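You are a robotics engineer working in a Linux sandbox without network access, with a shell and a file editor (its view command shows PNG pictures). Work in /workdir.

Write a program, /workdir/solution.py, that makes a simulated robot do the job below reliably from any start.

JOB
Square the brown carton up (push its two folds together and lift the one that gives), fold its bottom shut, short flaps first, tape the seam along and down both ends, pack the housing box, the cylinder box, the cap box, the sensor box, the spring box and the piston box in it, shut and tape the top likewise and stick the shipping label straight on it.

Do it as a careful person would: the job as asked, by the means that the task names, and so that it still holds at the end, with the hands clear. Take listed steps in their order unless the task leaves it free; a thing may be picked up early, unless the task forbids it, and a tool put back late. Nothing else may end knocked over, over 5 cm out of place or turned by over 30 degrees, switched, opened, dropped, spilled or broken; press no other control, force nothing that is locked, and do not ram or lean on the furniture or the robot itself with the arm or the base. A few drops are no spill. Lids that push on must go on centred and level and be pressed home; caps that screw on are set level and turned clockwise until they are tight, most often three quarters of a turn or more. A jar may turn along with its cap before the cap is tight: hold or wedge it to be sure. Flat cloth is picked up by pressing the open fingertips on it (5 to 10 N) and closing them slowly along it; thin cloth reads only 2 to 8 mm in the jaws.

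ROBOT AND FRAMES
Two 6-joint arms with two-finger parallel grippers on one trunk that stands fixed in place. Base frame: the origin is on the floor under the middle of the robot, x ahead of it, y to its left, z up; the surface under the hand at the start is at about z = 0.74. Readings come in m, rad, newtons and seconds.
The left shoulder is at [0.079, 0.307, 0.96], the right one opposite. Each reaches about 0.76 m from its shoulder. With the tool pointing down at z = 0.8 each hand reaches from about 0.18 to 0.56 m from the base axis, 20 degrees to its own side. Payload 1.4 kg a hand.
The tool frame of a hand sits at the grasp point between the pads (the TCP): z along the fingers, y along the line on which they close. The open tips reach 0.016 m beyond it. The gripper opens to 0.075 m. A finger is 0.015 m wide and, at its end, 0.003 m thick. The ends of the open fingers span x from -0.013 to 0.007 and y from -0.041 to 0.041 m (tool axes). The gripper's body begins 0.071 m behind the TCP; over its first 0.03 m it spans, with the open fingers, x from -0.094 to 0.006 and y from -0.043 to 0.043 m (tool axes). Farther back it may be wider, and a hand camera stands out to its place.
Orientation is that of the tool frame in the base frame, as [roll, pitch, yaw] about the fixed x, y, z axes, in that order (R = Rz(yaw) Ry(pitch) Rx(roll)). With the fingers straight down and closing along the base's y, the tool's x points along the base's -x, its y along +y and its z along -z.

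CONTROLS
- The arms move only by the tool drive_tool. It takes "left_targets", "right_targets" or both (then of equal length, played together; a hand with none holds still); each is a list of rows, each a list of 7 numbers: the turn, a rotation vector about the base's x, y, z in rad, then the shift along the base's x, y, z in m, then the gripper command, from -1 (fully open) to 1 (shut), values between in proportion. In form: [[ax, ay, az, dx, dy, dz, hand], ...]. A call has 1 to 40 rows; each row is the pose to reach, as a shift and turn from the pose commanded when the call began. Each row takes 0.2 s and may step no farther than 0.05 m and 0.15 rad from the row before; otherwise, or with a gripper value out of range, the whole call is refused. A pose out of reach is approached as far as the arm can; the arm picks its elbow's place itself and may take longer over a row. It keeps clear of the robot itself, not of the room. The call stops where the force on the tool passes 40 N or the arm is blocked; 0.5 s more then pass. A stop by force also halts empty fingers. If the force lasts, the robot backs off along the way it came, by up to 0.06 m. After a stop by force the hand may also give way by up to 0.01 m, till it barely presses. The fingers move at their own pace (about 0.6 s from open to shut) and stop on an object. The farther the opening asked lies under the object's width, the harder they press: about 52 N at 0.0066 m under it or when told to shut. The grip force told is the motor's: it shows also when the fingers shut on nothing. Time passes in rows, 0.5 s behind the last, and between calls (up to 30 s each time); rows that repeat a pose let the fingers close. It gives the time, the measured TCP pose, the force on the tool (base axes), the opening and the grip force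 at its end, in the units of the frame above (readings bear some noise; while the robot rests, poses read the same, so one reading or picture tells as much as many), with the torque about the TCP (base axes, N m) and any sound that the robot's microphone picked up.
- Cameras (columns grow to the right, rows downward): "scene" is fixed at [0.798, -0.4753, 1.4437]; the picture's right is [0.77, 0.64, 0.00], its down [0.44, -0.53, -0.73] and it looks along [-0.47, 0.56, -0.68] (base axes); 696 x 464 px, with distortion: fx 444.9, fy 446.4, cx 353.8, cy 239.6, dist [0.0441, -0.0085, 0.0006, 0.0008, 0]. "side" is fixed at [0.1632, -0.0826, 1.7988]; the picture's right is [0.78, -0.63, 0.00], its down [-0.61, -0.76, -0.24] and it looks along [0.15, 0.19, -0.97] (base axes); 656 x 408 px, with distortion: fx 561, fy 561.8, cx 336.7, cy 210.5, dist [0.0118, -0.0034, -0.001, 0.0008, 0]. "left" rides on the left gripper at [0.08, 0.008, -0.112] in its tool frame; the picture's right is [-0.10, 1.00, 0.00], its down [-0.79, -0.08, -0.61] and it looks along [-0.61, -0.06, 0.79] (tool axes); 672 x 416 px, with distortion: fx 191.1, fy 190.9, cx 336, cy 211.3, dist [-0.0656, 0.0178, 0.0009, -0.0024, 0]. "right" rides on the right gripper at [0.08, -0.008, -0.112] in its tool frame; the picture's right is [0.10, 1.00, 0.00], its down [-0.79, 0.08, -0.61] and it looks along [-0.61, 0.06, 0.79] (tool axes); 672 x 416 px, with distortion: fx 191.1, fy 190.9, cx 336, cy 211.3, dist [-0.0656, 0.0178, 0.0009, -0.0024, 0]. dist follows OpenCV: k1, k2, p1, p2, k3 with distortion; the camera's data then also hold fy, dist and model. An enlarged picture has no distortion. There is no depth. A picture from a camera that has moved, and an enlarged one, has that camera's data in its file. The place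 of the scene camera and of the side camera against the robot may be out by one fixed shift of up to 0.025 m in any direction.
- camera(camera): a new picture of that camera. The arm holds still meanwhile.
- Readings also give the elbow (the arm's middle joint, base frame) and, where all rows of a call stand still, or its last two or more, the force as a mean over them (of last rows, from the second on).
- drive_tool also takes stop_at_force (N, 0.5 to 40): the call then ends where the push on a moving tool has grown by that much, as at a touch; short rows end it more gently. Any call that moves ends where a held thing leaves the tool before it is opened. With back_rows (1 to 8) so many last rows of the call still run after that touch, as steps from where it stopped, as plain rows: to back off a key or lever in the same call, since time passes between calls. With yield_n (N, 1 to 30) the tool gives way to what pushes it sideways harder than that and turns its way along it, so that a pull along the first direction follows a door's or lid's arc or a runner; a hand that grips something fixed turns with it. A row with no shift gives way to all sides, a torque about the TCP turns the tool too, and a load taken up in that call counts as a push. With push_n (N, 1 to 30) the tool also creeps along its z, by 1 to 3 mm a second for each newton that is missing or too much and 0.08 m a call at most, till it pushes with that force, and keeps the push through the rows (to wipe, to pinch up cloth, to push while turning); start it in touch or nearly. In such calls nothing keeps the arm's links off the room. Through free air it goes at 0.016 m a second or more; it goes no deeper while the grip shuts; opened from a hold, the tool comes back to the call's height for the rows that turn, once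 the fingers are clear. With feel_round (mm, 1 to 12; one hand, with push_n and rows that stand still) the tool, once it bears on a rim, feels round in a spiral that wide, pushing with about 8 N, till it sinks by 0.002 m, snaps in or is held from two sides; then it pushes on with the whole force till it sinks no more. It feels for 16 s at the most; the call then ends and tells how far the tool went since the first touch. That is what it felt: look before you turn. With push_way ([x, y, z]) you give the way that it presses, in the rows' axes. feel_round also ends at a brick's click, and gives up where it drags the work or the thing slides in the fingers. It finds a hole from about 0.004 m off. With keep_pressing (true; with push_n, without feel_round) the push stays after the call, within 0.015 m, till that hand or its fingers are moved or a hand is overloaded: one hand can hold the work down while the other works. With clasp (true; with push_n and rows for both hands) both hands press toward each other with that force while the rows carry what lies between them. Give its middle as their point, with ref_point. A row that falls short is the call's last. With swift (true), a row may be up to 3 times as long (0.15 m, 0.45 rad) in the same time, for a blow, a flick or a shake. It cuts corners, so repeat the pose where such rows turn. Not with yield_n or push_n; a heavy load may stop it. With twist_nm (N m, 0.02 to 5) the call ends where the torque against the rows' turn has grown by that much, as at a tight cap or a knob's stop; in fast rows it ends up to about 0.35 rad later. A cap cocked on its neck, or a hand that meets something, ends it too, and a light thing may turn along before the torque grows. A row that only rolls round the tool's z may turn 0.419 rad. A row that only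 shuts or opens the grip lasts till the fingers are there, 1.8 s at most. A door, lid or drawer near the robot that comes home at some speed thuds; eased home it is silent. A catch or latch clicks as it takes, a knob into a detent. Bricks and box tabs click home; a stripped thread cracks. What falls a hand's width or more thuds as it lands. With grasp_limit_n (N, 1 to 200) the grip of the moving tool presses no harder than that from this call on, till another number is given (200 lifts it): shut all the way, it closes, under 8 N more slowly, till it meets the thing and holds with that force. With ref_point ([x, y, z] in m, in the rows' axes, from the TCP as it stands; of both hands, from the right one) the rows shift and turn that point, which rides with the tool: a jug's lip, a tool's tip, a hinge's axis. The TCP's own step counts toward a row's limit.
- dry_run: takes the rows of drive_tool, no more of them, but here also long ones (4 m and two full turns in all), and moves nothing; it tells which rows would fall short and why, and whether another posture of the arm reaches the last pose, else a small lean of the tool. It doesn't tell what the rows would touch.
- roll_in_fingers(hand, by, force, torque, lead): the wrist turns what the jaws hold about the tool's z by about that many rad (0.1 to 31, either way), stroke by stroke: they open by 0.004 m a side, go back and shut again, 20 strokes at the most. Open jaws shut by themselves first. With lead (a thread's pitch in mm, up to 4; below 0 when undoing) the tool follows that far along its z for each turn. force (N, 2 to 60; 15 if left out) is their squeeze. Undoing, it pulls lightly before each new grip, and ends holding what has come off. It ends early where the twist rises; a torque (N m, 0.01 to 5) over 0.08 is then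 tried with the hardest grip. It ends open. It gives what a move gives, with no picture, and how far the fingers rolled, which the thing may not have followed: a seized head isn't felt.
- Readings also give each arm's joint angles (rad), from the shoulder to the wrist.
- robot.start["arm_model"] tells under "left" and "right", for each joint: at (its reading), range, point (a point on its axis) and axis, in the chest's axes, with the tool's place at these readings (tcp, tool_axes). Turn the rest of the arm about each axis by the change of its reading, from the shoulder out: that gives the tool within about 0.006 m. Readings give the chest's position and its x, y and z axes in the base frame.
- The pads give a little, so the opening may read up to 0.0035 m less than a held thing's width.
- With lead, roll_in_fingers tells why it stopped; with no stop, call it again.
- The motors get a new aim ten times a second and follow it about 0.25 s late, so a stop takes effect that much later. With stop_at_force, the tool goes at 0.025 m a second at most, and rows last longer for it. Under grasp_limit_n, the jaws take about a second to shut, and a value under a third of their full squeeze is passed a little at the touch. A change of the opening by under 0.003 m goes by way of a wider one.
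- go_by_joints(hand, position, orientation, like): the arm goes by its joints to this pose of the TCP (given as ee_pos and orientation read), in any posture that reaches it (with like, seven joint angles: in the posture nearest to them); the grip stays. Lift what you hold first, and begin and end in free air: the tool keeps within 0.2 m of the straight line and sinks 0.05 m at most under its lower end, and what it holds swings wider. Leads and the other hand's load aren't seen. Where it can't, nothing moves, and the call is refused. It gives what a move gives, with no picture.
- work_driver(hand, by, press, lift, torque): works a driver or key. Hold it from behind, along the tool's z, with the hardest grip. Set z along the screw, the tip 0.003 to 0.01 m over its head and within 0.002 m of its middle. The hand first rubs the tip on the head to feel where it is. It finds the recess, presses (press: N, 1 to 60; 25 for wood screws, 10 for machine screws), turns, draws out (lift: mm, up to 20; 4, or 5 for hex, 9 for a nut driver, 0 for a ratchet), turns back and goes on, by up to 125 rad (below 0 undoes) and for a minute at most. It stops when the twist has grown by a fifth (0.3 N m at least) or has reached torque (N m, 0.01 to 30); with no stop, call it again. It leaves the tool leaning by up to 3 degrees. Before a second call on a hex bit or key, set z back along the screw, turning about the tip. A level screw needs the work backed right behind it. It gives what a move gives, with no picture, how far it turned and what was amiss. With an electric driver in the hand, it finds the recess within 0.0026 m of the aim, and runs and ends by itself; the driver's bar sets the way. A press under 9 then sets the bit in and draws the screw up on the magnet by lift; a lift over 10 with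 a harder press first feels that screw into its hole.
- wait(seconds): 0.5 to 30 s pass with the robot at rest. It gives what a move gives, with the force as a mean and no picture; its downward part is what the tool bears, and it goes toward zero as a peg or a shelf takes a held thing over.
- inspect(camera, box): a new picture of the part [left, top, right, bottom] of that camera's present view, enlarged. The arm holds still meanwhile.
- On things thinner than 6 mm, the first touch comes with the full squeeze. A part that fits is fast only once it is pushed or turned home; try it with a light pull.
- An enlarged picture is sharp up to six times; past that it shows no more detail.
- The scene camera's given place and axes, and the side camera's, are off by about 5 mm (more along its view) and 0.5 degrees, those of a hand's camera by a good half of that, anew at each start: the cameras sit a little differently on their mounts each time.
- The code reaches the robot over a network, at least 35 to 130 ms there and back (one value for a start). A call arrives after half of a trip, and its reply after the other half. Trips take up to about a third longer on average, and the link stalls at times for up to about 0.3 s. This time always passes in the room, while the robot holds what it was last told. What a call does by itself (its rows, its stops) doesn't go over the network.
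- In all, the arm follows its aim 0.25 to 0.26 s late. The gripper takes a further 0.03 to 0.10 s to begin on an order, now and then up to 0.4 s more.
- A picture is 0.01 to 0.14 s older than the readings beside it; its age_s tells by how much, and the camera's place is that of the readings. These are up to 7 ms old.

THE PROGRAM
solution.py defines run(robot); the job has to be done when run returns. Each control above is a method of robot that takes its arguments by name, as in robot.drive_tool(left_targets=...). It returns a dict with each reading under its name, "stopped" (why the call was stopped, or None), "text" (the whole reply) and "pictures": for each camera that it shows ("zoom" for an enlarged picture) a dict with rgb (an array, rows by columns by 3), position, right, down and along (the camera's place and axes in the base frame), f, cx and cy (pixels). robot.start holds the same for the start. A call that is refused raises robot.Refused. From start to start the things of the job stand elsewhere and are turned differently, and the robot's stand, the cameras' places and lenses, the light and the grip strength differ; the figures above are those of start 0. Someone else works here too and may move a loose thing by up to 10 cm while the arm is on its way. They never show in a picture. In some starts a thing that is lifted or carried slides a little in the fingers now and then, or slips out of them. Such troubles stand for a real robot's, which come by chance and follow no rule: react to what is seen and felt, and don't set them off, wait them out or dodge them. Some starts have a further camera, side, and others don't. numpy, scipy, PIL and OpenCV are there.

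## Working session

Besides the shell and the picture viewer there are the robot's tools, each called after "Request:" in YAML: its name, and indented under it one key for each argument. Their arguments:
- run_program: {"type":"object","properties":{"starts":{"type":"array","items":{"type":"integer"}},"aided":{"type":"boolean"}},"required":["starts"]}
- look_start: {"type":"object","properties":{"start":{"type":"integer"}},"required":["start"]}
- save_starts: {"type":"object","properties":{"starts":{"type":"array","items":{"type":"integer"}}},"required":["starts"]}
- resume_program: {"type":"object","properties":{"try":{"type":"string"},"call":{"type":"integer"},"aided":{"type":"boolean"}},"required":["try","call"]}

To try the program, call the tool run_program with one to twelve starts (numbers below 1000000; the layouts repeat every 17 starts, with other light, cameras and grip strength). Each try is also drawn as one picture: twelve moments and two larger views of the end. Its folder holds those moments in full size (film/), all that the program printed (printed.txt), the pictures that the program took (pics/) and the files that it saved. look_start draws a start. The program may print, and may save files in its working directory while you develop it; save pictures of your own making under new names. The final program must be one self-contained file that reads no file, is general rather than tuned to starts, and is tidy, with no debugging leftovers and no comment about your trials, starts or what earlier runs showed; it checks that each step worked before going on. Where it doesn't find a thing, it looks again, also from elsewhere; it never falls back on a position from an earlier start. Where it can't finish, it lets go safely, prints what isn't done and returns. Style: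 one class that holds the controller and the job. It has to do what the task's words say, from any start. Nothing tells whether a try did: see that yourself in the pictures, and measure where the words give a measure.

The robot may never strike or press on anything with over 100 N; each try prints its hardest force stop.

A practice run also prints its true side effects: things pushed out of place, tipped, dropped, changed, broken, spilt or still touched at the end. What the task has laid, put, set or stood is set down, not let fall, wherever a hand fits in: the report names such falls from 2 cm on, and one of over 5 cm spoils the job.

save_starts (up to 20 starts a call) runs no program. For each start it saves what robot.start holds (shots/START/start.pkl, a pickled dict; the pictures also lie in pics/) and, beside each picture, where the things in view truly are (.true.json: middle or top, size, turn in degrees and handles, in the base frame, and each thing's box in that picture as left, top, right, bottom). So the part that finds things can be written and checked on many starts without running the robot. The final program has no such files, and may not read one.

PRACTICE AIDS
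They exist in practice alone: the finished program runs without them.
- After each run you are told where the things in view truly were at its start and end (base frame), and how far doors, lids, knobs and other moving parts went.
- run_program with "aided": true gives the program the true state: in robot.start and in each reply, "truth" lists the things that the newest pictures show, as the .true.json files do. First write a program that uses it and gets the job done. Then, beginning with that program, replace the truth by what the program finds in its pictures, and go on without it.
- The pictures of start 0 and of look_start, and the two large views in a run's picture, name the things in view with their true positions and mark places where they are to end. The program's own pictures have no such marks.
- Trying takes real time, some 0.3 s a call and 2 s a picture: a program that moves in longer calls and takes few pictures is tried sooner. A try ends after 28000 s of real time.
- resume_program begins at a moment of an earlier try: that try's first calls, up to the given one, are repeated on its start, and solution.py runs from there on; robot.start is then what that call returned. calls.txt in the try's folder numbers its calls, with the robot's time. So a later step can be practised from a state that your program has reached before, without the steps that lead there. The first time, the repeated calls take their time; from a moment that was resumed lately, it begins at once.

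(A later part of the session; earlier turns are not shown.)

Request:
resume_program:
  try: "050_start22"
  call: 59
  aided: true

```text
start 22: the program ran to its end; ended at 238 s after 23 calls; force stops 0; side effects: none; picture: runs/051_start22/film.png
truly, at the start (base frame, m): housing box middle [0.559, 0.381, 0.763], turned -103.0 degrees; brown carton inside top [0.429, 0.017, 0.818], turned -93.0 degrees; cylinder box middle [0.526, 0.255, 0.765], turned -108.0 degrees; cap box middle [0.482, 0.401, 0.766], turned -106.0 degrees; sensor box middle [0.449, 0.275, 0.761], turned -102.0 degrees; spring box middle [0.411, 0.42, 0.762], turned -101.0 degrees; piston box middle [0.378, 0.294, 0.763], turned -107.0 degrees; shipping label middle [0.593, -0.413, 0.815], turned -107.0 degrees; brown carton back bottom flap middle [0.376, -0.13, 0.751], turned to 0.0 degrees (shut 90.0, open 0.0); brown carton front bottom flap middle [0.385, 0.019, 0.742], turned to 0.0 degrees (shut 90.0, open 0.0); brown carton left bottom flap middle [0.391, 0.054, 0.748], turned to 0.0 degrees (shut 90.0, open 0.0); brown carton back wall middle [0.459, -0.135, 0.751], turned to 178.0 degrees (shut 90.0, open 0.0); brown carton left wall middle [0.47, 0.049, 0.748], turned to 2.0 degrees (shut 90.0, open 0.0); order board middle [0.46, 0.337, 0.744], turned -105.0 degrees; brown carton back top flap middle [0.543, -0.14, 0.751], turned to 0.0 degrees (shut 90.0, open 0.0); brown carton front top flap middle [0.552, 0.009, 0.742], turned to 0.0 degrees (shut 90.0, open 0.0)
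truly, at the end (base frame, m): brown carton middle [0.376, 0.049, 0.861], turned -74.0 degrees; housing box middle [0.559, 0.381, 0.763], turned -103.0 degrees; brown carton inside top [0.449, 0.071, 0.901], turned -74.0 degrees; cylinder box middle [0.526, 0.255, 0.765], turned -108.0 degrees; cap box middle [0.482, 0.401, 0.766], turned -106.0 degrees; sensor box middle [0.449, 0.275, 0.761], turned -102.0 degrees; spring box middle [0.411, 0.42, 0.762], turned -101.0 degrees; piston box middle [0.378, 0.294, 0.763], turned -107.0 degrees; shipping label middle [0.593, -0.413, 0.815], turned -107.0 degrees; brown carton left bottom flap middle [0.42, 0.141, 0.941], turned to 1.1 degrees (shut 90.0, open 0.0); brown carton right bottom flap middle [0.482, -0.072, 0.941], turned to 1.5 degrees (shut 90.0, open 0.0); brown carton left wall middle [0.42, 0.142, 0.861], turned to 61.7 degrees (shut 90.0, open 0.0); brown carton front bottom flap middle [0.376, 0.05, 0.945], turned to 0.6 degrees (shut 90.0, open 0.0); brown carton right wall middle [0.482, -0.073, 0.861], turned to 61.7 degrees (shut 90.0, open 0.0); brown carton back bottom flap middle [0.526, 0.02, 0.945], turned to 0.1 degrees (shut 90.0, open 0.0); brown carton left top flap middle [0.42, 0.141, 0.782], turned to 1.2 degrees (shut 90.0, open 0.0)
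truly, parts that move: brown carton back bottom flap turns from 90 (shut) to 0 (open) degrees: 0 at the start, 0 to 0.1 on the way, 0.1 at the end; brown carton front bottom flap turns from 90 (shut) to 0 (open) degrees: 0 at the start, 0 to 0.6 on the way, 0.6 at the end; brown carton left bottom flap turns from 90 (shut) to 0 (open) degrees: 0 at the start, 0 to 1.1 on the way, 1.1 at the end; brown carton back wall turns from 90 (shut) to 0 (open) degrees: 178 at the start, 45 to 178 on the way, 118.3 at the end; brown carton left wall turns from 90 (shut) to 0 (open) degrees: 2 at the start, 2 to 135 on the way, 61.7 at the end; brown carton back top flap turns from 90 (shut) to 0 (open) degrees: 0 at the start, 0 to 0.1 on the way, 0.1 at the end; brown carton front top flap turns from 90 (shut) to 0 (open) degrees: 0 at the start, 0 to 0 on the way, 0 at the end; brown carton left top flap turns from 90 (shut) to 0 (open) degrees: 0 at the start, 0 to 1.2 on the way, 1.2 at the end
```

```bash
cd /workdir && cat dev.py src/a_geom.py src/b_arm.py
```

```text
"""dev wrapper: builds job from src/, logs calls, compares with truth, saves state for resume"""
import sys,os,glob,pickle,json,time,traceback,copy
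os.environ.setdefault('OMP_NUM_THREADS','1'); os.environ.setdefault('OPENBLAS_NUM_THREADS','1')
SRC=''.join(open(_f).read() for _f in sorted(glob.glob('/workdir/src/*.py'))); open('job.py','w').write(SRC); exec(compile(SRC,os.path.abspath('job.py'),'exec'))
def f3(v,n=3): return ('['+' '.join(f'{x:.{n}f}' for x in v)+']').replace('-0 ','0 ').replace('-0]','0]')
class Dev(Packer):
    def __init__(s,robot,res=None):
        s.fh=open('log.txt','w'); s.rec=open('rec.pkl','wb'); s.n=0; s.truth={}; s.seen={}; s.t0=time.time(); s.npic=0
        if res:
            s.__dict__.update(pickle.load(open(res,'rb'))); s.robot=robot
            for k in('weight','held','free'): s.__dict__.pop(k,0)
        else:
            super().__init__(robot); s.note('start',{},robot.start)
    def log(s,*a): print(*a,file=s.fh,flush=True)
    def keep(s,tag):
        pickle.dump({k:v for k,v in s.__dict__.items() if k not in('robot','fh','rec','t0','npic','V','chunk','after')},open(f'state_{tag}.pkl','wb'))
        s.log(f'=== {tag} call {s.n} t={s.readings["time_s"]:.0f} real={time.time()-s.t0:.0f}')
    def note(s,control,a,r):
        pickle.dump((s.n,control,a,{**r,'pictures':{k:{**p,'rgb':cv2.imencode('.png',p['rgb'])[1]} for k,p in (r.get('pictures') or {}).items() if control in('start','camera','inspect')}}),s.rec); s.rec.flush()
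        o=[]
        if control not in('camera','inspect'): s.fresh=set()
        for t in r.get('truth') or []:
            k=t['name']; s.truth[k]=t; s.fresh.add(k)
            if 'now' in t:
                a=''.join(w[0] if w!='back' else 'k' for w in k.split()[2:]); b=t['now']
                if a not in('kw','rw') and abs(s.seen.get(a,0)-b)>1.5: o.append(f'{a}={b:.0f}'); s.seen[a]=b
            elif 'centre' in t and 'hose' not in k:
                a=k.split()[-1] if 'box' not in k else k.split()[0]; b=np.r_[np.array(t['centre'])*1e3,t['yaw'],t['tilt']]
                if k in s.seen and np.abs(s.seen[k]-b).max()>2.5: o.append(a+f3(b,0)); s.seen[k]=b
                s.seen.setdefault(k,b)
        return ' '.join(o)
    def call(s,control,**a):
        r=super().call(control,**a); s.n+=1; s.extra=s.note(control,a,r)
        ex=[l[:160] for l in r['text'].split('\n') if l and not l.startswith(('stops so far','left_','right_','chest','time_s','left joints allow','right joints allow','taken','hardest press','head pan'))]
        if ex and control=='drive_tool': s.extra+=' !! '+' | '.join(ex)
        if control!='drive_tool' and s.extra: s.log(f'#{s.n}',s.extra)
        return r
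    chunk=40
    def drive(s,steps):
        n=len(next(iter(steps.values()))); k=40 if any(f.name=='travel' for f in traceback.extract_stack()) else s.chunk
        for i in range(0,n,k): s.drive1({h:P[i:i+k] for h,P in steps.items()})
    after=None
    def drive1(s,steps):
        try: super().drive(steps)
        finally:
            fr=[f for f in traceback.extract_stack() if f.filename.endswith('job.py') and f.name not in('move','travel','drive','settle')] or traceback.extract_stack()[-3:-2]
            o=f'#{s.n} {fr[-1].name[:7]}'
            for h,P in steps.items():
                p,R=s.true_pose(h); a=P[-1]; F=np.array(s.readings[h+'_force']); e=(p+R@a.at-a.pos-a.rot@a.at)*1e3
                o+=f' {h[0].upper()}'+(f'e{f3(e,0)}' if abs(e).max()>3 else '')+(f'F{f3(F,0)}' if abs(F).max()>4 else '')
                if s.readings[h+'_grip_force']>3 and s.opening(h)>.0002: o+=f" op{s.opening(h)*1e3:.1f}"
            if not(fr[-1].name in('survey','park','approach') and not s.extra):
                s.log(o,s.extra)
                if s.after: s.after()
    def fit_carton(s,views,carton,widely):
        c,sh=super().fit_carton(views,carton,widely); o=f'   fit{len(views)}{"W"*widely} {sh:.2f} {f3(c.site*[1e3,1e3,1],0)} c{c.corner:.0f} {f3(c.upper,0)}'
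        t=s.true_carton()
        if t: o+=' err'+f3(np.r_[(c.centre()-t[0]-s.gauge)*1e3,wrap(c.site[2]-t[1],180)],0)
        if sh>.45 or len(views)<3: s.log(o)
        s.npic+=1; cv2.imwrite(f'fit{s.n}_{s.npic}.jpg',np.hstack([crop(v,c.parts(),c.centre(),.24,360) for v in views])); return c,sh
    def true_carton(s):
        W={k:s.truth['brown carton'+k] for k in('',' back wall',' left wall',' right wall') if 'brown carton'+k in s.fresh}
        for a,b in(('',' back wall'),(' left wall',' right wall')):
            if a in W and b in W: p,q=np.array(W[a]['centre']),np.array(W[b]['centre']); return (p+q)/2,(azimuth(q-p) if a else W[a]['yaw'])
    def plan(s,recipes,site,*a,**k):
        t=time.time(); p=super().plan(recipes,site,*a,**k)
        if p.margin<.006 or k.get('roaming'): s.log(f'   plan {" ".join(r.steps.__qualname__[:7] for r in recipes)} m{p.margin*1e3:.0f}',f3(p.site*[1e3,1e3,1],0) if k.get('roaming') else '',f'{time.time()-t:.0f}s')
        return p
    def stages(s,*names):
        for n in names:
            try: getattr(s,n)() if isinstance(n,str) else n()
            except Exception as e:
                s.log('FAIL',n,repr(e) if isinstance(e,RuntimeError) else repr(e)+' '.join(f'{f.name}:{f.lineno}' for f in traceback.extract_tb(e.__traceback__))); s.keep('fail'); s.carton and s.watch(s.carton.centre(),.25); return False
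            if n=='survey': s.compare()
            s.keep(n if isinstance(n,str) else n.__name__)
        return True
    gauge=np.zeros(3)
    def compare(s):
        t=s.truth.get('brown carton back wall')
        if t: s.gauge=np.r_[(s.places['carton']+.075*heading(s.places['carton'][2])-t['centre'])[:2],0]
        o=''
        for n,p in s.places.items():
            t=s.truth.get({'carton':'brown carton','gun':'red tape gun','label':'shipping label','board':'order board'}.get(n,n+' box'))
            if t:
                c=np.array(t['centre'])+(.075*heading(t['yaw']) if n=='carton' else 0)
                o+=f' {n[:3]}'+f3(np.r_[(p[:2]-c[:2])*1e3,wrap(p[2]-t['yaw']-(90 if n=='label' else 0),360 if n in('gun','label') else 180)],0)
        s.log('err',o)
def paint(v,parts,dim=True):
    im=np.ascontiguousarray((v['rgb']*((.7+.3*v['free'][...,None]) if dim else 1))[...,::-1].astype(np.uint8))
    if parts:
        o=outline(v,parts)
        for p,i in zip(o.pixel,o.inner): cv2.circle(im,tuple(np.round(p).astype(int).tolist()),1,(255,0,255) if i else (0,0,255),-1)
    return im
def records(run):
    f=open(run+'/rec.pkl','rb')
    while True:
        try: n,c,a,r=pickle.load(f)
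        except EOFError: return
        for p in r['pictures'].values(): p['rgb']=cv2.imdecode(p['rgb'],1)
        yield n,c,a,r
class Replay:
    Refused=ValueError
    def __init__(s,run): s.it=records(run); s.start=next(s.it)[3]
    def __getattr__(s,k):
        def f(**a):
            n,c,_,r=next(s.it); assert c==k,(n,c,k); return r
        return f
def crop(v,parts,p,r,size=260):
    c=project(v,p)[0]; k=size/2/(r*v['focal'][0]/max(.05,(p-v['pose'][0])@v['pose'][1][:,2]))
    im=cv2.warpAffine(np.ascontiguousarray((v['rgb']*(.8+.2*v['free'][...,None]))[...,::-1]),np.array([[k,0,size/2-k*c[0]],[0,k,size/2-k*c[1]]]),(size,size),flags=cv2.INTER_CUBIC).clip(0,255).astype(np.uint8)
    if parts:
        o=outline(v,parts)
        for q,i in zip((o.pixel-c)*k+size/2,o.inner): cv2.circle(im,tuple(np.round(q).astype(int).tolist()),1,(255,255,0) if i else (255,0,255),-1)
    return im
"""Erects a flat carton, tapes its bottom, packs six boxes, tapes the top and labels it.

Lengths are in metres, forces in newtons and angles in degrees, except for joint angles and
rotation vectors, which are in radians. A pose is a pair (position, rotation matrix).
"""
import re
from collections import namedtuple
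from functools import lru_cache, partial
from itertools import islice
from typing import NamedTuple

import cv2
import numpy as np
from scipy import optimize
from scipy.spatial.distance import cdist
from scipy.spatial.transform import Rotation

X, Y, Z = np.eye(3)
ZERO = np.zeros(3)
HANDS = ("left", "right")
TABLE = 0.74


# ---------------------------------------------------------------- geometry

def vec(*values):
    return np.array(values, float)


def unit(v):
    return np.asarray(v, float) / (np.linalg.norm(v) + 1e-12)


def sin(angle):
    return np.sin(np.radians(angle))


def cos(angle):
    return np.cos(np.radians(angle))


def heading(angle):
    """The level unit vector with this azimuth."""
    return vec(cos(angle), sin(angle), 0)


def azimuth(v):
    return np.degrees(np.arctan2(v[1], v[0]))


def wrap(angle, period=360):
    return (angle + period / 2) % period - period / 2


def cross(a, b):
    return vec(a[1] * b[2] - a[2] * b[1], a[2] * b[0] - a[0] * b[2], a[0] * b[1] - a[1] * b[0])


def from_rotvec(v):
    angle = np.linalg.norm(v)
    if angle < 1e-12:
        return np.eye(3)
    x, y, z = np.asarray(v) / angle
    skew = np.array([[0, -z, y], [z, 0, -x], [-y, x, 0]])
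    return np.eye(3) + np.sin(angle) * skew + (1 - np.cos(angle)) * skew @ skew


def to_rotvec(rot):
    return Rotation.from_matrix(rot).as_rotvec()


def turn(axis, angle):
    return from_rotvec(unit(axis) * np.radians(angle))


def frame(z, x=None, y=None):
    """The rotation with this z axis whose x (or y) axis is nearest to the one given."""
    z = unit(z)
    x = unit(x - z * (x @ z)) if x is not None else unit(cross(y, z))
    return np.column_stack([x, cross(z, x), z])


def least_squares(residuals, x, steps, rounds=3, tolerance=None):
    """Gauss-Newton. Residuals beyond `tolerance` (one value, or one each) count less and less."""
    x = np.array(x, float)
    for _ in range(rounds):
        now = residuals(x)
        slopes = np.column_stack([residuals(x + step) - now for step in np.diag(steps)])
        shift = np.zeros(len(x))
        for _ in range(1 if tolerance is None else 4):
            left = now + slopes @ shift
            weight = np.ones(len(now)) if tolerance is None else 1 / (1 + (left / tolerance) ** 2)
            shift = np.linalg.lstsq(slopes * np.sqrt(weight)[:, None], -now * np.sqrt(weight), rcond=None)[0]
        x += shift * steps
    return x


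# ---------------------------------------------------------------- the arms

SIDE = {"left": -1, "right": 1}
OTHER = {"left": "right", "right": "left"}
SHOULDER = {"left": vec(0.06, 0.3, 0.96), "right": vec(0.06, -0.3, 0.96)}
JOINT_RANGE = np.array([[-2.583, 3.019], [-1.536, 2.059], [0.035, 3.054],
                        [-1.536, 1.536], [0.035, 3.107], [-2.059, 2.059]])
JOINT_STIFFNESS = vec(80, 80, 80, 10, 10, 10)
JOINT_DRAG = vec(2.3, 6.3, 5.3, 3.5, 3.9, 4.0) / 1000
JOINT_LEVER = vec(0.4, 0.4, 0.35, 0.3, 0.3, 0.3)
UPPER_ARM, FOREARM, ELBOW_OFFSET, WRIST = 0.264, 0.245, 0.06, 0.074
WRIST_TO_TCP = vec(0.0441, 0, 0.1663)
TIP = vec(0, 0, 0.016)
CORNER = vec(0.007, 0, 0.016)
EYE = vec(0.08, 0, -0.112)
WIDE = 0.075
FINGERTIP = vec(0.004, 0.0388, 0.016)

Chain = namedtuple("Chain", "tcp rot points axes")


def chain(hand, joints):
    """Forward kinematics: the tool's pose, and a point on each joint's axis with that axis."""
    side = SIDE[hand]
    out = vec(np.cos(joints[0]), side * np.sin(joints[0]), 0)
    across = vec(-out[1], out[0], 0)
    upper, fore, wrist = (np.sin(a) * out + np.cos(a) * Z for a in np.cumsum(joints[1:4]))
    shoulder = SHOULDER[hand] + 0.02 * out
    elbow = shoulder + UPPER_ARM * upper
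    pitch = elbow + ELBOW_OFFSET * cross(fore, across) + FOREARM * fore
    yaw = pitch + WRIST * wrist
    under = cross(across, wrist)
    z = np.sin(joints[4]) * wrist + side * np.cos(joints[4]) * across
    x = np.cos(joints[5]) * under + side * np.sin(joints[5]) * cross(z, under)
    rot = np.column_stack([x, cross(z, x), z])
    return Chain(yaw + rot @ WRIST_TO_TCP, rot,
                 np.array([SHOULDER[hand], shoulder, elbow, pitch, yaw, yaw]),
                 np.array([side * Z, across, across, across, side * under, side * z]))


def joint_room(joints):
    return min((joints - JOINT_RANGE[:, 0]).min(), (JOINT_RANGE[:, 1] - joints).min())


def joints_for(hand, pos, rot):
    """Inverse kinematics: the joint angles, and their room to the nearest limit in radians."""
    side = SIDE[hand]
    wrist = pos - rot @ WRIST_TO_TCP - SHOULDER[hand]
    swing = np.arctan2(wrist[1], wrist[0])
    out = vec(np.cos(swing), np.sin(swing), 0)
    z = rot[:, 2]
    lateral = np.arcsin(np.clip(z[1] * out[0] - z[0] * out[1], -1, 1))
    pitch = np.arctan2(-z[2], z @ out)
    pitch += 2 * np.pi * (pitch < -1.5)
    ahead = np.hypot(wrist[0], wrist[1]) - 0.02 - WRIST * np.cos(pitch)
    up = wrist[2] + WRIST * np.sin(pitch)
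    fore, span = np.hypot(FOREARM, ELBOW_OFFSET), np.hypot(ahead, up)
    bend = np.arccos(np.clip((span ** 2 - UPPER_ARM ** 2 - fore ** 2) / (2 * UPPER_ARM * fore), -1, 1))
    lift = np.arctan2(ahead, up) - np.arctan2(fore * np.sin(bend), UPPER_ARM + fore * np.cos(bend))
    elbow = bend + np.arctan2(ELBOW_OFFSET, FOREARM)
    under = -np.sin(pitch) * out - np.cos(pitch) * Z
    roll = np.arctan2(cross(under, rot[:, 0]) @ z, under @ rot[:, 0])
    joints = vec(side * swing, lift, elbow, pitch - lift - elbow + np.pi / 2,
                 np.pi / 2 - side * lateral, side * roll)
    return joints, min(joint_room(joints), 8 * (UPPER_ARM + fore - span))


@lru_cache(None)
def hand_balls(opening):
    """The hand as balls (x, y, z, radius) in the tool frame; the last four are its camera."""
    balls = []
    for side in (1, -1):
        for x, z, r in ((0.003, 0.012, 0.004), (-0.005, 0.012, 0.004), (0.002, 0.001, 0.006),
                        (-0.013, 0.002, 0.006), (0, -0.013, 0.008), (-0.024, -0.011, 0.008),
                        (-0.003, -0.031, 0.011), (-0.022, -0.03, 0.011), (-0.04, -0.028, 0.01),
                        (-0.005, -0.056, 0.014), (-0.03, -0.055, 0.014), (-0.055, -0.05, 0.014),
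                        (-0.079, -0.058, 0.014)):
            balls.append((x, side * (opening / 2 + r - 0.002), z, r))
        balls += [(x, side * 0.026, -0.084, 0.018) for x in (-0.01, -0.033, -0.056, -0.079)]
    balls += [(-0.01, 0, -0.084, 0.018), (-0.079, 0, -0.088, 0.018)]
    balls += [(-0.044, 0, z, 0.034) for z in (-0.11, -0.138, -0.166)]
    balls += [(0.005, 0, -0.122, 0.01), (0.03, 0, -0.122, 0.01), (0.055, 0, -0.122, 0.01), (0.086, 0, -0.12, 0.019)]
    return np.array(balls)


def placed(balls, pos, rot):
    return np.column_stack([balls[:, :3] @ rot.T + pos, balls[:, 3]])


def link_balls(arm):
    """Upper arm, forearm and wrist as balls in the base frame."""
    _, shoulder, elbow, pitch, yaw, _ = arm.points
    fore = from_rotvec(arm.axes[1] * np.arctan2(ELBOW_OFFSET, FOREARM)) @ unit(pitch - elbow)
    shares = np.arange(9)[:, None] / 8
    centres = np.vstack([shoulder + shares * (elbow - shoulder), pitch - (1 - shares) * FOREARM * fore,
                         (pitch + yaw) / 2, yaw])
    return np.column_stack([centres, np.full(len(centres), 0.035)])


def apart(balls, others):
    return (cdist(balls[:, :3], others[:, :3]) - balls[:, 3:] - others[:, 3]).min()
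```

```bash
cd /workdir && cat runs/051_start22/log.txt
```

```text
   fit2 0.80 [472 33 -95] c86 [-1 0 1 -2] err[0 2 0 0]
#64 perform L RF[-4 -1 2] 
      [-148 -36 -8] [134 -35 -1]
#65 perform Le[-4 -8 4] Re[0 7 5] carton[469 34 742 -95 0]
      [-122 -40 -3] [115 -36 6]
#66 perform Le[-1 -2 4]F[2 6 0] Re[1 2 5]F[-2 -5 0] carton[470 37 742 -96 0]
      [-113 -39 -3] [114 -34 6]
#67 perform L RF[0 -5 -4] carton[468 36 752 -97 4]
      [-113 -39 3] [114 -33 10]
#68 perform LF[-6 4 0] R carton[461 38 770 -96 13]
      [-113 -36 10] [114 -32 15]
#69 perform LF[0 5 -1] R carton[453 38 790 -95 23]
      [-113 -32 17] [114 -30 21]
#70 perform LF[5 4 -2] RF[-4 -4 -3] carton[437 39 816 -94 37]
      [-113 -27 25] [113 -24 27]
#71 perform LF[0 4 -1] RF[-7 -5 -2] carton[389 42 881 -92 83]
      [-113 2 35] [113 1 37]
#72 perform Le[-3 -13 6] Re[-2 12 10]F[-5 -4 -1] carton[377 51 861 -76 90] rbf=2 lw=63
      [-94 39 65] [103 -20 69]
#73 perform Le[-5 -15 7] Re[-2 13 10] carton[376 50 861 -73 90] lw=61
      [-91 43 42] [102 -25 44]
#74 perform Le[-4 -12 6]F[-7 0 -1] Re[-2 11 6] 
      [-103 47 40] [113 -27 40]
#75 perform LF[8 1 0] R 
      [-142 64 75] [153 -39 75]
#76 perform LF[-5 -1 -3] Re[1 0 3]F[6 0 2] 
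      [-151 67 94] [161 -42 98]
   fit4W 0.79 [456 35 -73] c63 [2 0 0 -1] err[1 0 0 0]
   fit4W 0.82 [455 35 -74] c62 [2 0 0 -1] err[0 1 0 0]
=== stand_up call 82 t=238 real=38
```

```bash
cd /workdir && sed -n 1,175p src/c_vision.py
```

```text
# ---------------------------------------------------------------- models of the things

Prism = namedtuple("Prism", "normals offsets starts ends faces")
Part = namedtuple("Part", "shape pos rot colour")


def prism(corners, low, high):
    """A convex solid: a polygon, given anticlockwise, drawn out along z."""
    corners = np.asarray(corners, float)
    count = len(corners)
    index = np.arange(count)
    sides = np.roll(corners, -1, 0) - corners
    normals = np.column_stack([sides[:, 1], -sides[:, 0], 0 * index]) / np.linalg.norm(sides, axis=1)[:, None]
    foot, top = (np.column_stack([corners, np.full(count, z)]) for z in (low, high))
    return Prism(np.vstack([normals, -Z, Z]), np.r_[(normals * foot).sum(1), -low, high],
                 np.vstack([foot, top, foot]), np.vstack([np.roll(foot, -1, 0), np.roll(top, -1, 0), top]),
                 np.column_stack([np.tile(index, 3), np.r_[0 * index + count, 0 * index + count + 1, np.roll(index, 1)]]))


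def block(x0, x1, y0, y1, z0, z1):
    return prism([(x0, y0), (x1, y0), (x1, y1), (x0, y1)], z0, z1)


def disc(x, y, radius, low, high):
    return prism([(x + radius * cos(a), y + radius * sin(a)) for a in range(0, 360, 15)], low, high)


LENGTH, WIDTH, FLAP, CARD = 0.22, 0.15, 0.075, 0.0035
SHORT_HINGE, LONG_HINGE = 0.042, 0.0455
END = LENGTH / 2 + CARD
FLANK = WIDTH / 2 + CARD
RIM = LONG_HINGE + FLAP
FACE = LONG_HINGE + CARD / 2
WALLS = [block(-half, half, 0, CARD, -hinge, hinge)
         for half, hinge in ((WIDTH / 2, SHORT_HINGE), (LENGTH / 2, LONG_HINGE))]
FLAPS = [block(-half + 0.003, half - 0.003, -CARD / 2, CARD / 2, 0, FLAP) for half in (WIDTH / 2, LENGTH / 2)]


def carton_parts(centre, axes, corner=90, upper=(0, 0, 0, 0), lower=(0, 0, 0, 0)):
    """Walls and flaps. The axes are length u, width v and tube w; sides go +u, +v, -u, -v."""
    u, v, w = axes.T
    slant = cos(corner) * u + sin(corner) * v
    parts = []
    for index in range(4):
        sign, long = (1, 1, -1, -1)[index], index % 2
        middle = centre + sign * (WIDTH / 2 * slant if long else LENGTH / 2 * u)
        out = sign * (v if long else cross(slant, w))
        parts.append(Part(WALLS[long], middle, frame(w, y=out), "card"))
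        for up, fold in ((w, upper[index]), (-w, lower[index])):
            hinge = middle + CARD / 2 * out + (LONG_HINGE if long else SHORT_HINGE) * up
            rot = frame(cos(fold) * up - sin(fold) * out, x=cross(out, up))
            parts.append(Part(FLAPS[long], hinge, rot, "card"))
    return parts


class Carton(NamedTuple):
    """How the carton is: `upper` are the folds of the flaps that face up, or the robot while it lies."""
    site: np.ndarray
    corner: float = 2
    upper: tuple = (0, 0, 0, 0)
    lower: float = 0
    lying: bool = True

    def centre(self):
        if self.lying:
            slant = cos(self.corner) * heading(self.site[2]) + sin(self.corner) * Z
            return vec(*self.site[:2], TABLE + CARD) + WIDTH / 2 * slant
        return vec(*self.site[:2], TABLE + (FACE if self.lower else RIM))

    def parts(self):
        axes = turn(Z, self.site[2]) @ turn(X, 90 * self.lying)
        return carton_parts(self.centre(), axes, self.corner, self.upper, [self.lower] * 4)


def flat_carton(x, y, yaw):
    """The flat carton with its middle at x, y. A carton's site is the middle of what it rests on."""
    return Carton(vec(x, y, yaw) - WIDTH / 2 * heading(yaw))


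@lru_cache(64)
def flat_parts(x, y, yaw):
    return flat_carton(x, y, yaw).parts()


BOARD_TOP = TABLE + 0.008
BOXES = {"housing": ("red", vec(0.088, 0.046, 0.030)), "cylinder": ("green", vec(0.088, 0.046, 0.034)),
         "cap": ("blue", vec(0.088, 0.046, 0.036)), "sensor": ("white", vec(0.080, 0.036, 0.026)),
         "spring": ("yellow", vec(0.056, 0.042, 0.028)), "piston": ("black", vec(0.052, 0.046, 0.030))}
BOX_SHAPES = {name: block(-size[0] / 2, size[0] / 2, -size[1] / 2, size[1] / 2, 0, size[2])
              for name, (_, size) in BOXES.items()}
BOARD = block(-0.135, 0.135, -0.12, 0.12, 0, BOARD_TOP - TABLE)


@lru_cache(64)
def box_parts(name, x, y, yaw, foot=BOARD_TOP):
    return [Part(BOX_SHAPES[name], vec(x, y, foot), turn(Z, yaw), BOXES[name][0])]


def board_parts(x, y, yaw):
    return [Part(BOARD, vec(x, y, TABLE), turn(Z, yaw), "card")]


# The gun's frame: x from the handle to the roller, -y toward the work, z up while it lies on its side.
GUN_HEIGHT = 0.029
ROLLER, ROLLER_RADIUS = vec(0.139, -0.051, 0), 0.0115
GUN = [(block(-0.15, -0.025, -0.0275, -0.0075, -0.015, 0.015), "red"),
       (disc(0.035, 0.0095, 0.053, -0.024, 0.024), "tape"), (disc(0.035, 0.0095, 0.037, 0.0, 0.0245), "red"),
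       (block(0.09, 0.15, -0.06, -0.02, -0.029, 0.027), "")]


def gun_parts(pos, rot):
    return [Part(shape, pos, rot, colour) for shape, colour in GUN]


def lying_gun(x, y, yaw):
    return gun_parts(vec(x, y, TABLE + GUN_HEIGHT), turn(Z, yaw))


# The label's frame: x along its length, away from the end that sticks out of the feeder.
LABEL_LENGTH, LABEL_WIDTH, FEEDER_HEIGHT = 0.114, 0.076, 0.075
LABEL = block(-LABEL_LENGTH / 2, LABEL_LENGTH / 2, -LABEL_WIDTH / 2, LABEL_WIDTH / 2, -0.0002, 0.0002)
FEEDER = block(-0.034, 0.084, -0.06, 0.06, -FEEDER_HEIGHT, -0.001)


def feeder_parts(x, y, yaw):
    pose = vec(x, y, TABLE + FEEDER_HEIGHT), turn(Z, yaw)
    return [Part(LABEL, *pose, "paper"), Part(FEEDER, *pose, "")]


# A thing's model by x, y and yaw; the colour, width and height of the patch that it shows; how many
# such patches are worth a closer look; and the yaws to try.
Thing = namedtuple("Thing", "model colour width height patches yaws")
THINGS = {"carton": Thing(flat_parts, "card", 0.24, 0.01, 1, range(-180, 0, 6)),
          "board": Thing(board_parts, "card", 0.22, 0.008, 3, range(-180, 0, 6)),
          **{name: Thing(partial(box_parts, name), colour, 0.05, 0.025, 4, range(-180, 0, 12))
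             for name, (colour, _) in sorted(BOXES.items(), key=lambda item: item[1][0] == "white")},
          "gun": Thing(lying_gun, "red", 0.09, 0.053, 2, range(-180, 180, 6)),
          "label": Thing(feeder_parts, "paper", 0.08, FEEDER_HEIGHT, 4, range(-110, 70, 10))}


# ---------------------------------------------------------------- seeing

# Hue, its tolerance and the least and greatest saturation, in the plane of log(R/G) and log(B/G).
HUES = {"card": (-56, 16, 0.17, 9), "tape": (-58, 13, 0.52, 9), "red": (-3, 22, 0.33, 9),
        "green": (-143, 28, 0.33, 9), "blue": (116, 28, 0.28, 9), "yellow": (-84, 13, 0.38, 9),
        "table": (-162, 35, 0.11, 0.4)}
TABLE_TONE = vec(-0.21, -0.07, 0)

Edges = namedtuple("Edges", "part local pixel normal inner scale")


def ramp(value, edge, width):
    return np.clip(0.5 + (value - edge) / width, 0, 1)


def likeness(view, colour):
    """For each pixel, how much it looks like the named colour, from 0 to 1."""
    if colour not in view["maps"]:
        red, blue, light = cv2.split(view["tone"])
        saturation = np.hypot(red, blue)
        if colour == "white":
            like = ramp(-saturation, -0.16, 0.08) * ramp(light, -0.7, 0.2)
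        elif colour == "paper":
            like = ramp(-saturation, -0.13, 0.1) * ramp(light, 0.25, 0.25)
        elif colour == "black":
            like = ramp(-saturation, -0.26, 0.1) * ramp(-light, 0.65, 0.3)
        else:
            hue, spread, least, most = HUES[colour]
            off = np.abs(wrap(np.degrees(np.arctan2(blue, red)) - hue))
            like = ramp(-off, -spread, 10) * ramp(saturation, least, 0.12) * ramp(-saturation, -most, 0.12)
        view["maps"][colour] = like.astype(np.float32)
    return view["maps"][colour]
```

```bash
cd /workdir
sed -n 175,431p src/c_vision.py
```

```text
def project(view, points, pose=None):
    """Pixels of points in the base frame; those far outside the field get negative ones."""
    pos, rot = pose or view["pose"]
    local = (np.atleast_2d(points) - pos) @ rot
    depth = np.maximum(local[..., 2], 1e-6)
    x, y = np.clip(local[..., 0] / depth, -9, 9), np.clip(local[..., 1] / depth, -9, 9)
    k1, k2, p1, p2, k3 = view["dist"]
    r = x * x + y * y
    gain = 1 + r * (k1 + r * (k2 + r * k3))
    bent = np.stack([x * gain + 2 * p1 * x * y + p2 * (r + 2 * x * x),
                     y * gain + p1 * (r + 2 * y * y) + 2 * p2 * x * y], -1)
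    return np.where(r[..., None] < 6, bent * view["focal"] + view["middle"], -999)


def rays(view, pixels):
    """Unit directions of pixels in the base frame."""
    (fx, fy), (cx, cy) = view["focal"], view["middle"]
    flat = cv2.undistortPointsIter(np.asarray(pixels, float).reshape(-1, 1, 2),
                                   np.array([[fx, 0, cx], [0, fy, cy], [0, 0, 1]]), view["dist"],
                                   None, None, (3, 20, 1e-7))[:, 0]
    ways = np.column_stack([flat, np.ones(len(flat))]) @ view["pose"][1].T
    return ways / np.linalg.norm(ways, axis=1)[:, None]


def sample(image, pixels):
    """The image's values at an array of pixels; zero outside it."""
    flat = pixels.reshape(-1, 2).astype(np.float32)
    grid = np.resize(flat, (len(flat) // 1024 + 1, 1024, 2))
    values = cv2.remap(image, grid[..., 0], grid[..., 1], cv2.INTER_LINEAR)
    return values.reshape(-1, *image.shape[2:])[:len(flat)].reshape(pixels.shape[:-1] + image.shape[2:])


def first_hits(origin, ways, parts):
    """Distance to, index of and face normal of the first part that each ray meets."""
    nearest, which, normal = np.full(len(ways), np.inf), np.full(len(ways), -1), np.zeros((len(ways), 3))
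    for index, part in enumerate(parts):
        normals = part.shape.normals @ part.rot.T
        slope = ways @ normals.T + 1e-12
        reach = (part.shape.offsets - normals @ (origin - part.pos)) / slope
        entries = np.where(slope < 0, reach, -np.inf)
        enter = entries.max(1)
        hit = (enter < np.where(slope > 0, reach, np.inf).min(1)) & (enter > 0) & (enter < nearest)
        nearest[hit], which[hit], normal[hit] = enter[hit], index, normals[entries.argmax(1)[hit]]
    return nearest, which, normal


def outline(view, parts, screens=(), spacing=0.008):
    """Points on the edges of the parts that should show in the view; `screens` only hide them."""
    eye = view["pose"][0]
    owner, local, along, outward = [], [], [], []
    for index, part in enumerate(parts):
        shape = part.shape
        facing = shape.normals @ (part.rot.T @ (eye - part.pos)) > shape.offsets
        for edge in np.flatnonzero(facing[shape.faces[:, 0]] != facing[shape.faces[:, 1]]):
            run = shape.ends[edge] - shape.starts[edge]
            count = int(np.linalg.norm(run) / spacing + 0.5)
            if count and part.colour:
                local.append(shape.starts[edge] + np.outer((np.arange(count) + 0.5) / count, run))
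                owner += [index] * count
                along += [part.rot @ unit(run)] * count
                outward += [part.rot @ shape.normals[shape.faces[edge]].sum(0)] * count
    owner, local = np.array(owner, int), np.vstack(local + [np.zeros((0, 3))])
    along, outward = np.reshape(along, (-1, 3)), np.reshape(outward, (-1, 3))
    points = on_parts(parts, owner, local)
    distance = np.linalg.norm(points - eye, axis=1)
    ways = (points - eye) / distance[:, None]
    aside = np.cross(ways, along)
    aside *= (np.sign((aside * outward).sum(1)) / (np.linalg.norm(aside, axis=1) + 1e-9))[:, None]
    solids = list(parts) + list(screens)
    nudge = aside / distance[:, None]
    before, _, own_face = first_hits(eye, ways - 0.004 * nudge, solids)
    beyond, behind, next_face = first_hits(eye, ways + 0.004 * nudge, solids)
    colours = np.array([part.colour for part in solids] + [""])
    inner = colours[behind] == colours[owner]
    pixel = project(view, points)
    tangent = project(view, points + 0.001 * along) - pixel
    normal = tangent[:, ::-1] * (1, -1) / (np.linalg.norm(tangent, axis=1)[:, None] + 1e-9)
    scale = (normal * (project(view, points + 0.001 * aside) - pixel)).sum(1) / 0.001
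    normal *= np.sign(scale)[:, None]
    keep = (np.minimum(before, beyond) > distance - 0.015) & (np.abs(scale) > 50)
    keep &= first_hits(eye, ways, solids)[0] > distance - 0.002
    keep &= ~inner | ((own_face * next_face).sum(1) < 0.7)
    if view["free"] is not None:
        keep &= sample(view["free"], pixel) > 0.9
    return Edges(*(field[keep] for field in (owner, local, pixel, normal, inner, np.abs(scale))))


def on_parts(parts, owner, local):
    """Points given in their parts' frames, in the base frame."""
    rots, origins = np.array([part.rot for part in parts]), np.array([part.pos for part in parts])
    return np.einsum("nij,nj->ni", rots[owner], local) + origins[owner]


def match(view, parts, edges, reach):
    """Seeks each edge point across its edge, as far as `reach`: the pixels found and their quality."""
    if not len(edges.part):
        return edges.pixel, np.zeros(0)
    span = np.clip(reach * edges.scale, 3, 60)
    steps = np.arange(-int(span.max()) - 5, int(span.max()) + 6)
    tangent = edges.normal[:, ::-1] * (1, -1)
    lines = (edges.pixel[:, None, None] + steps[:, None, None] * edges.normal[:, None, None]
             + vec(-1.5, 0, 1.5)[:, None] * tangent[:, None, None])
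    like = np.zeros(lines.shape[:2])
    colours = np.array([part.colour for part in parts])[edges.part]
    for colour in set(colours):
        like[colours == colour] = sample(likeness(view, colour), lines[colours == colour]).mean(2)
    shade = sample(view["rgb"], lines).mean(2)
    slope = np.linalg.norm(np.gradient(shade, axis=1), axis=2)
    inside = np.maximum(np.roll(like, 1, 1), (np.roll(like, 2, 1) + np.roll(like, 3, 1)) / 2)
    outside = (np.roll(like, -2, 1) + np.roll(like, -3, 1) + np.roll(like, -4, 1)) / 3
    fits = np.where(edges.inner[:, None], 0.6 * inside * outside, np.clip(inside - outside, 0, 1))
    quality = fits * slope / (slope + np.where(edges.inner, 6, 2)[:, None])
    quality *= (slope >= np.roll(slope, 1, 1)) & (slope >= np.roll(slope, -1, 1)) & (np.abs(steps) <= span[:, None])
    free = sample(view["free"], lines[:, :, 1])
    quality *= (np.roll(free, 4, 1) > 0.9) & (np.roll(free, -4, 1) > 0.9)
    best = (quality * np.exp(-(steps / span[:, None]) ** 2)).argmax(1)
    rows = np.arange(len(best))
    low, top, high = (slope[rows, (best + k) % len(steps)] for k in (-1, 0, 1))
    offset = steps[best] + np.clip(0.5 * (high - low) / (2 * top - low - high + 1e-6), -0.5, 0.5)
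    return edges.pixel + offset[:, None] * edges.normal, quality[rows, best]


def sightings(view, parts, reach, screens=(), spacing=0.008):
    """The edge points that were found, at the pixels where they were, and how many were sought."""
    edges = outline(view, parts, screens, spacing)
    pixel, quality = match(view, parts, edges, reach)
    return Edges(*(field[quality > 0.25] for field in edges._replace(pixel=pixel))), np.sum(~edges.inner)


def misses(view, parts, edges, pose=None):
    """How far, in metres at the thing, the model's edges lie from where they were seen."""
    pixel = project(view, on_parts(parts, edges.part, edges.local), pose)
    return np.clip(((pixel - edges.pixel) * edges.normal).sum(1) / edges.scale, -0.1, 0.1)



def fit(views, model, guess, spread, reaches=(0.02, 0.012, 0.007, 0.004), screens=(), pose_of=None):
    """Fits the numbers of a model, and by `pose_of` those of the camera, to the edges in the views.

    `spread` gives the guess's standard deviations, or its covariance. Returns the numbers, their
    covariance and the share of the outline that was found where the model puts it.
    """
    guess, spread = np.array(guess, float), np.array(spread, float)
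    covariance = np.diag(spread ** 2) if spread.ndim == 1 else spread
    whiten = np.linalg.inv(np.linalg.cholesky(covariance))
    steps = 0.01 * np.sqrt(np.diag(covariance))

    def gaps(x):
        parts = model(x)
        return np.concatenate([misses(view, parts, edges, pose_of and pose_of(x))
                               for view, (edges, _) in zip(views, seen)])

    def residuals(x):
        return np.r_[gaps(x) / noise, whiten @ (x - guess)]

    x = guess
    for reach in reaches:
        for view in views if pose_of else ():
            view["pose"] = pose_of(x)
        seen = [sightings(view, model(x), reach, screens) for view in views]
        inner = np.concatenate([edges.inner for edges, _ in seen])
        blur = np.concatenate([1 / edges.scale for edges, _ in seen])
        noise = np.hypot(reach / 3, blur) * np.where(inner, 2, 1)
        x = least_squares(residuals, x, steps, 1, np.r_[np.full(len(noise), 0.7), np.full(len(x), np.inf)])
    now = residuals(x)
    good = np.abs(gaps(x)) < np.hypot(0.002, blur)
    slopes = np.column_stack([residuals(x + step) - now for step in np.diag(steps)]) / steps
    slopes = slopes[np.r_[good, np.ones(len(x), bool)]]
    return x, np.linalg.inv(slopes.T @ slopes), np.sum(good & ~inner) / (sum(n for _, n in seen) + 4)


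def search(views, model, middle, radius, yaws, screens=(), step=0.006):
    """Tries a model at all places within `radius` of the middle: rows of score, x, y and yaw, best first."""
    shifts = np.mgrid[-radius:radius + 1e-6:step, -radius:radius + 1e-6:step, 0:1].reshape(3, -1).T
    found = []
    for yaw in yaws:
        parts, score = model(*middle, yaw), np.zeros(len(shifts))
        for view in views:
            edges = outline({**view, "free": None}, parts, screens, 0.012)
            colours = np.array([part.colour for part in parts])[edges.part]
            for colour in set(colours):
                use = (colours == colour) & ~edges.inner
                pixels = project(view, on_parts(parts, edges.part[use], edges.local[use]) + shifts[:, None])
                across = edges.normal[use] * np.maximum(0.55 * step * edges.scale[use], 1.5)[:, None]
                like = likeness(view, colour)
                score += ((sample(like, pixels - across) - sample(like, pixels + across))
                          * sample(view["free"], pixels)).sum(1) / np.sum(~edges.inner)
        found.append((score.max(), *(middle + shifts[score.argmax(), :2]), yaw))
    peaks = [row for k, row in enumerate(found) if row[0] >= max(found[k - 1][0], found[(k + 1) % len(found)][0])]
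    return np.array(sorted(peaks, reverse=True))


CELL = 0.01
FLOOR = np.stack(np.meshgrid(np.arange(-0.3, 1.0, CELL), np.arange(-0.9, 0.9, CELL), indexing="ij"), -1)


def from_above(view, image, height):
    """The image laid on the grid FLOOR at this height."""
    return sample(image, project(view, np.dstack([FLOOR, np.full(FLOOR.shape[:2], height)])))


def on_floor(grid, points):
    return sample(grid, ((points[..., :2] - FLOOR[0, 0]) / CELL)[..., ::-1])


def mosaic(views, colour, height):
    """For each cell of FLOOR, how much it looks like the colour at this height above the table."""
    like = sum(from_above(view, likeness(view, colour) * view["free"], TABLE + height) for view in views)
    return like / (sum(from_above(view, view["free"], TABLE + height) for view in views) + 0.3)


def patches(cover, width, region, count):
    """The middles of the clearest patches of about this width within a region of FLOOR."""
    blur = width / CELL / 3
    cover = (cv2.GaussianBlur(cover, (0, 0), blur) - 0.9 * cv2.GaussianBlur(cover, (0, 0), 2 * blur)) * region
    middles = []
    while len(middles) < count and cover.max() > 0.03:
        middles.append(FLOOR[np.unravel_index(cover.argmax(), cover.shape)])
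        cover[np.linalg.norm(FLOOR - middles[-1], axis=2) < width] = 0
    return middles


def best_views(views, point, radius, count):
    """The views that show most of a disc round the point, largest and from highest up."""
    def worth(view):
        ring = project(view, [point + radius * heading(angle) for angle in range(0, 360, 30)])
        sight = view["pose"][0] - point
        return sample(view["free"], ring).mean() ** 4 * view["focal"][0] * sight[2] ** 2 / np.linalg.norm(sight) ** 3

    return sorted(views, key=worth, reverse=True)[:count]


def footprint(parts, margin=0.0):
    """The cells of FLOOR under the parts."""
    cells = np.zeros(FLOOR.shape[:2], np.uint8)
    for part in parts:
        corners = ((part.shape.starts @ part.rot.T + part.pos)[:, :2] - FLOOR[0, 0]) / CELL
        cv2.fillConvexPoly(cells, cv2.convexHull(np.round(corners[:, ::-1]).astype(np.int32)), 1)
    size = 2 * round(margin / CELL) + 1
    return cv2.dilate(cells, np.ones((size, size), np.uint8)) > 0


def depth_within(cells):
    """For each cell of FLOOR, how deep it lies within a region; below zero outside it."""
    return CELL * (cv2.distanceTransform(cells, cv2.DIST_L2, 5) - cv2.distanceTransform(1 - cells, cv2.DIST_L2, 5))


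def colour_cast(view, tone):
    """A camera's colour cast and brightness, told by the green top of the table."""
    near = (np.abs(FLOOR[..., 0] - 0.45) < 0.25) & (np.abs(FLOOR[..., 1]) < 0.5)
    tones = from_above(view, tone, TABLE)[near & (from_above(view, np.ones_like(tone[..., 0]), TABLE) > 0.99)]
    green = -tones[:, 0] - tones[:, 1]
    rough = np.median(tones[(green > np.percentile(green, 75)) & (green < np.percentile(green, 97))], 0)
    table = np.median(tones[np.linalg.norm(tones[:, :2] - rough[:2], axis=1) < 0.06], 0)
    return (table - TABLE_TONE).astype(np.float32)
```

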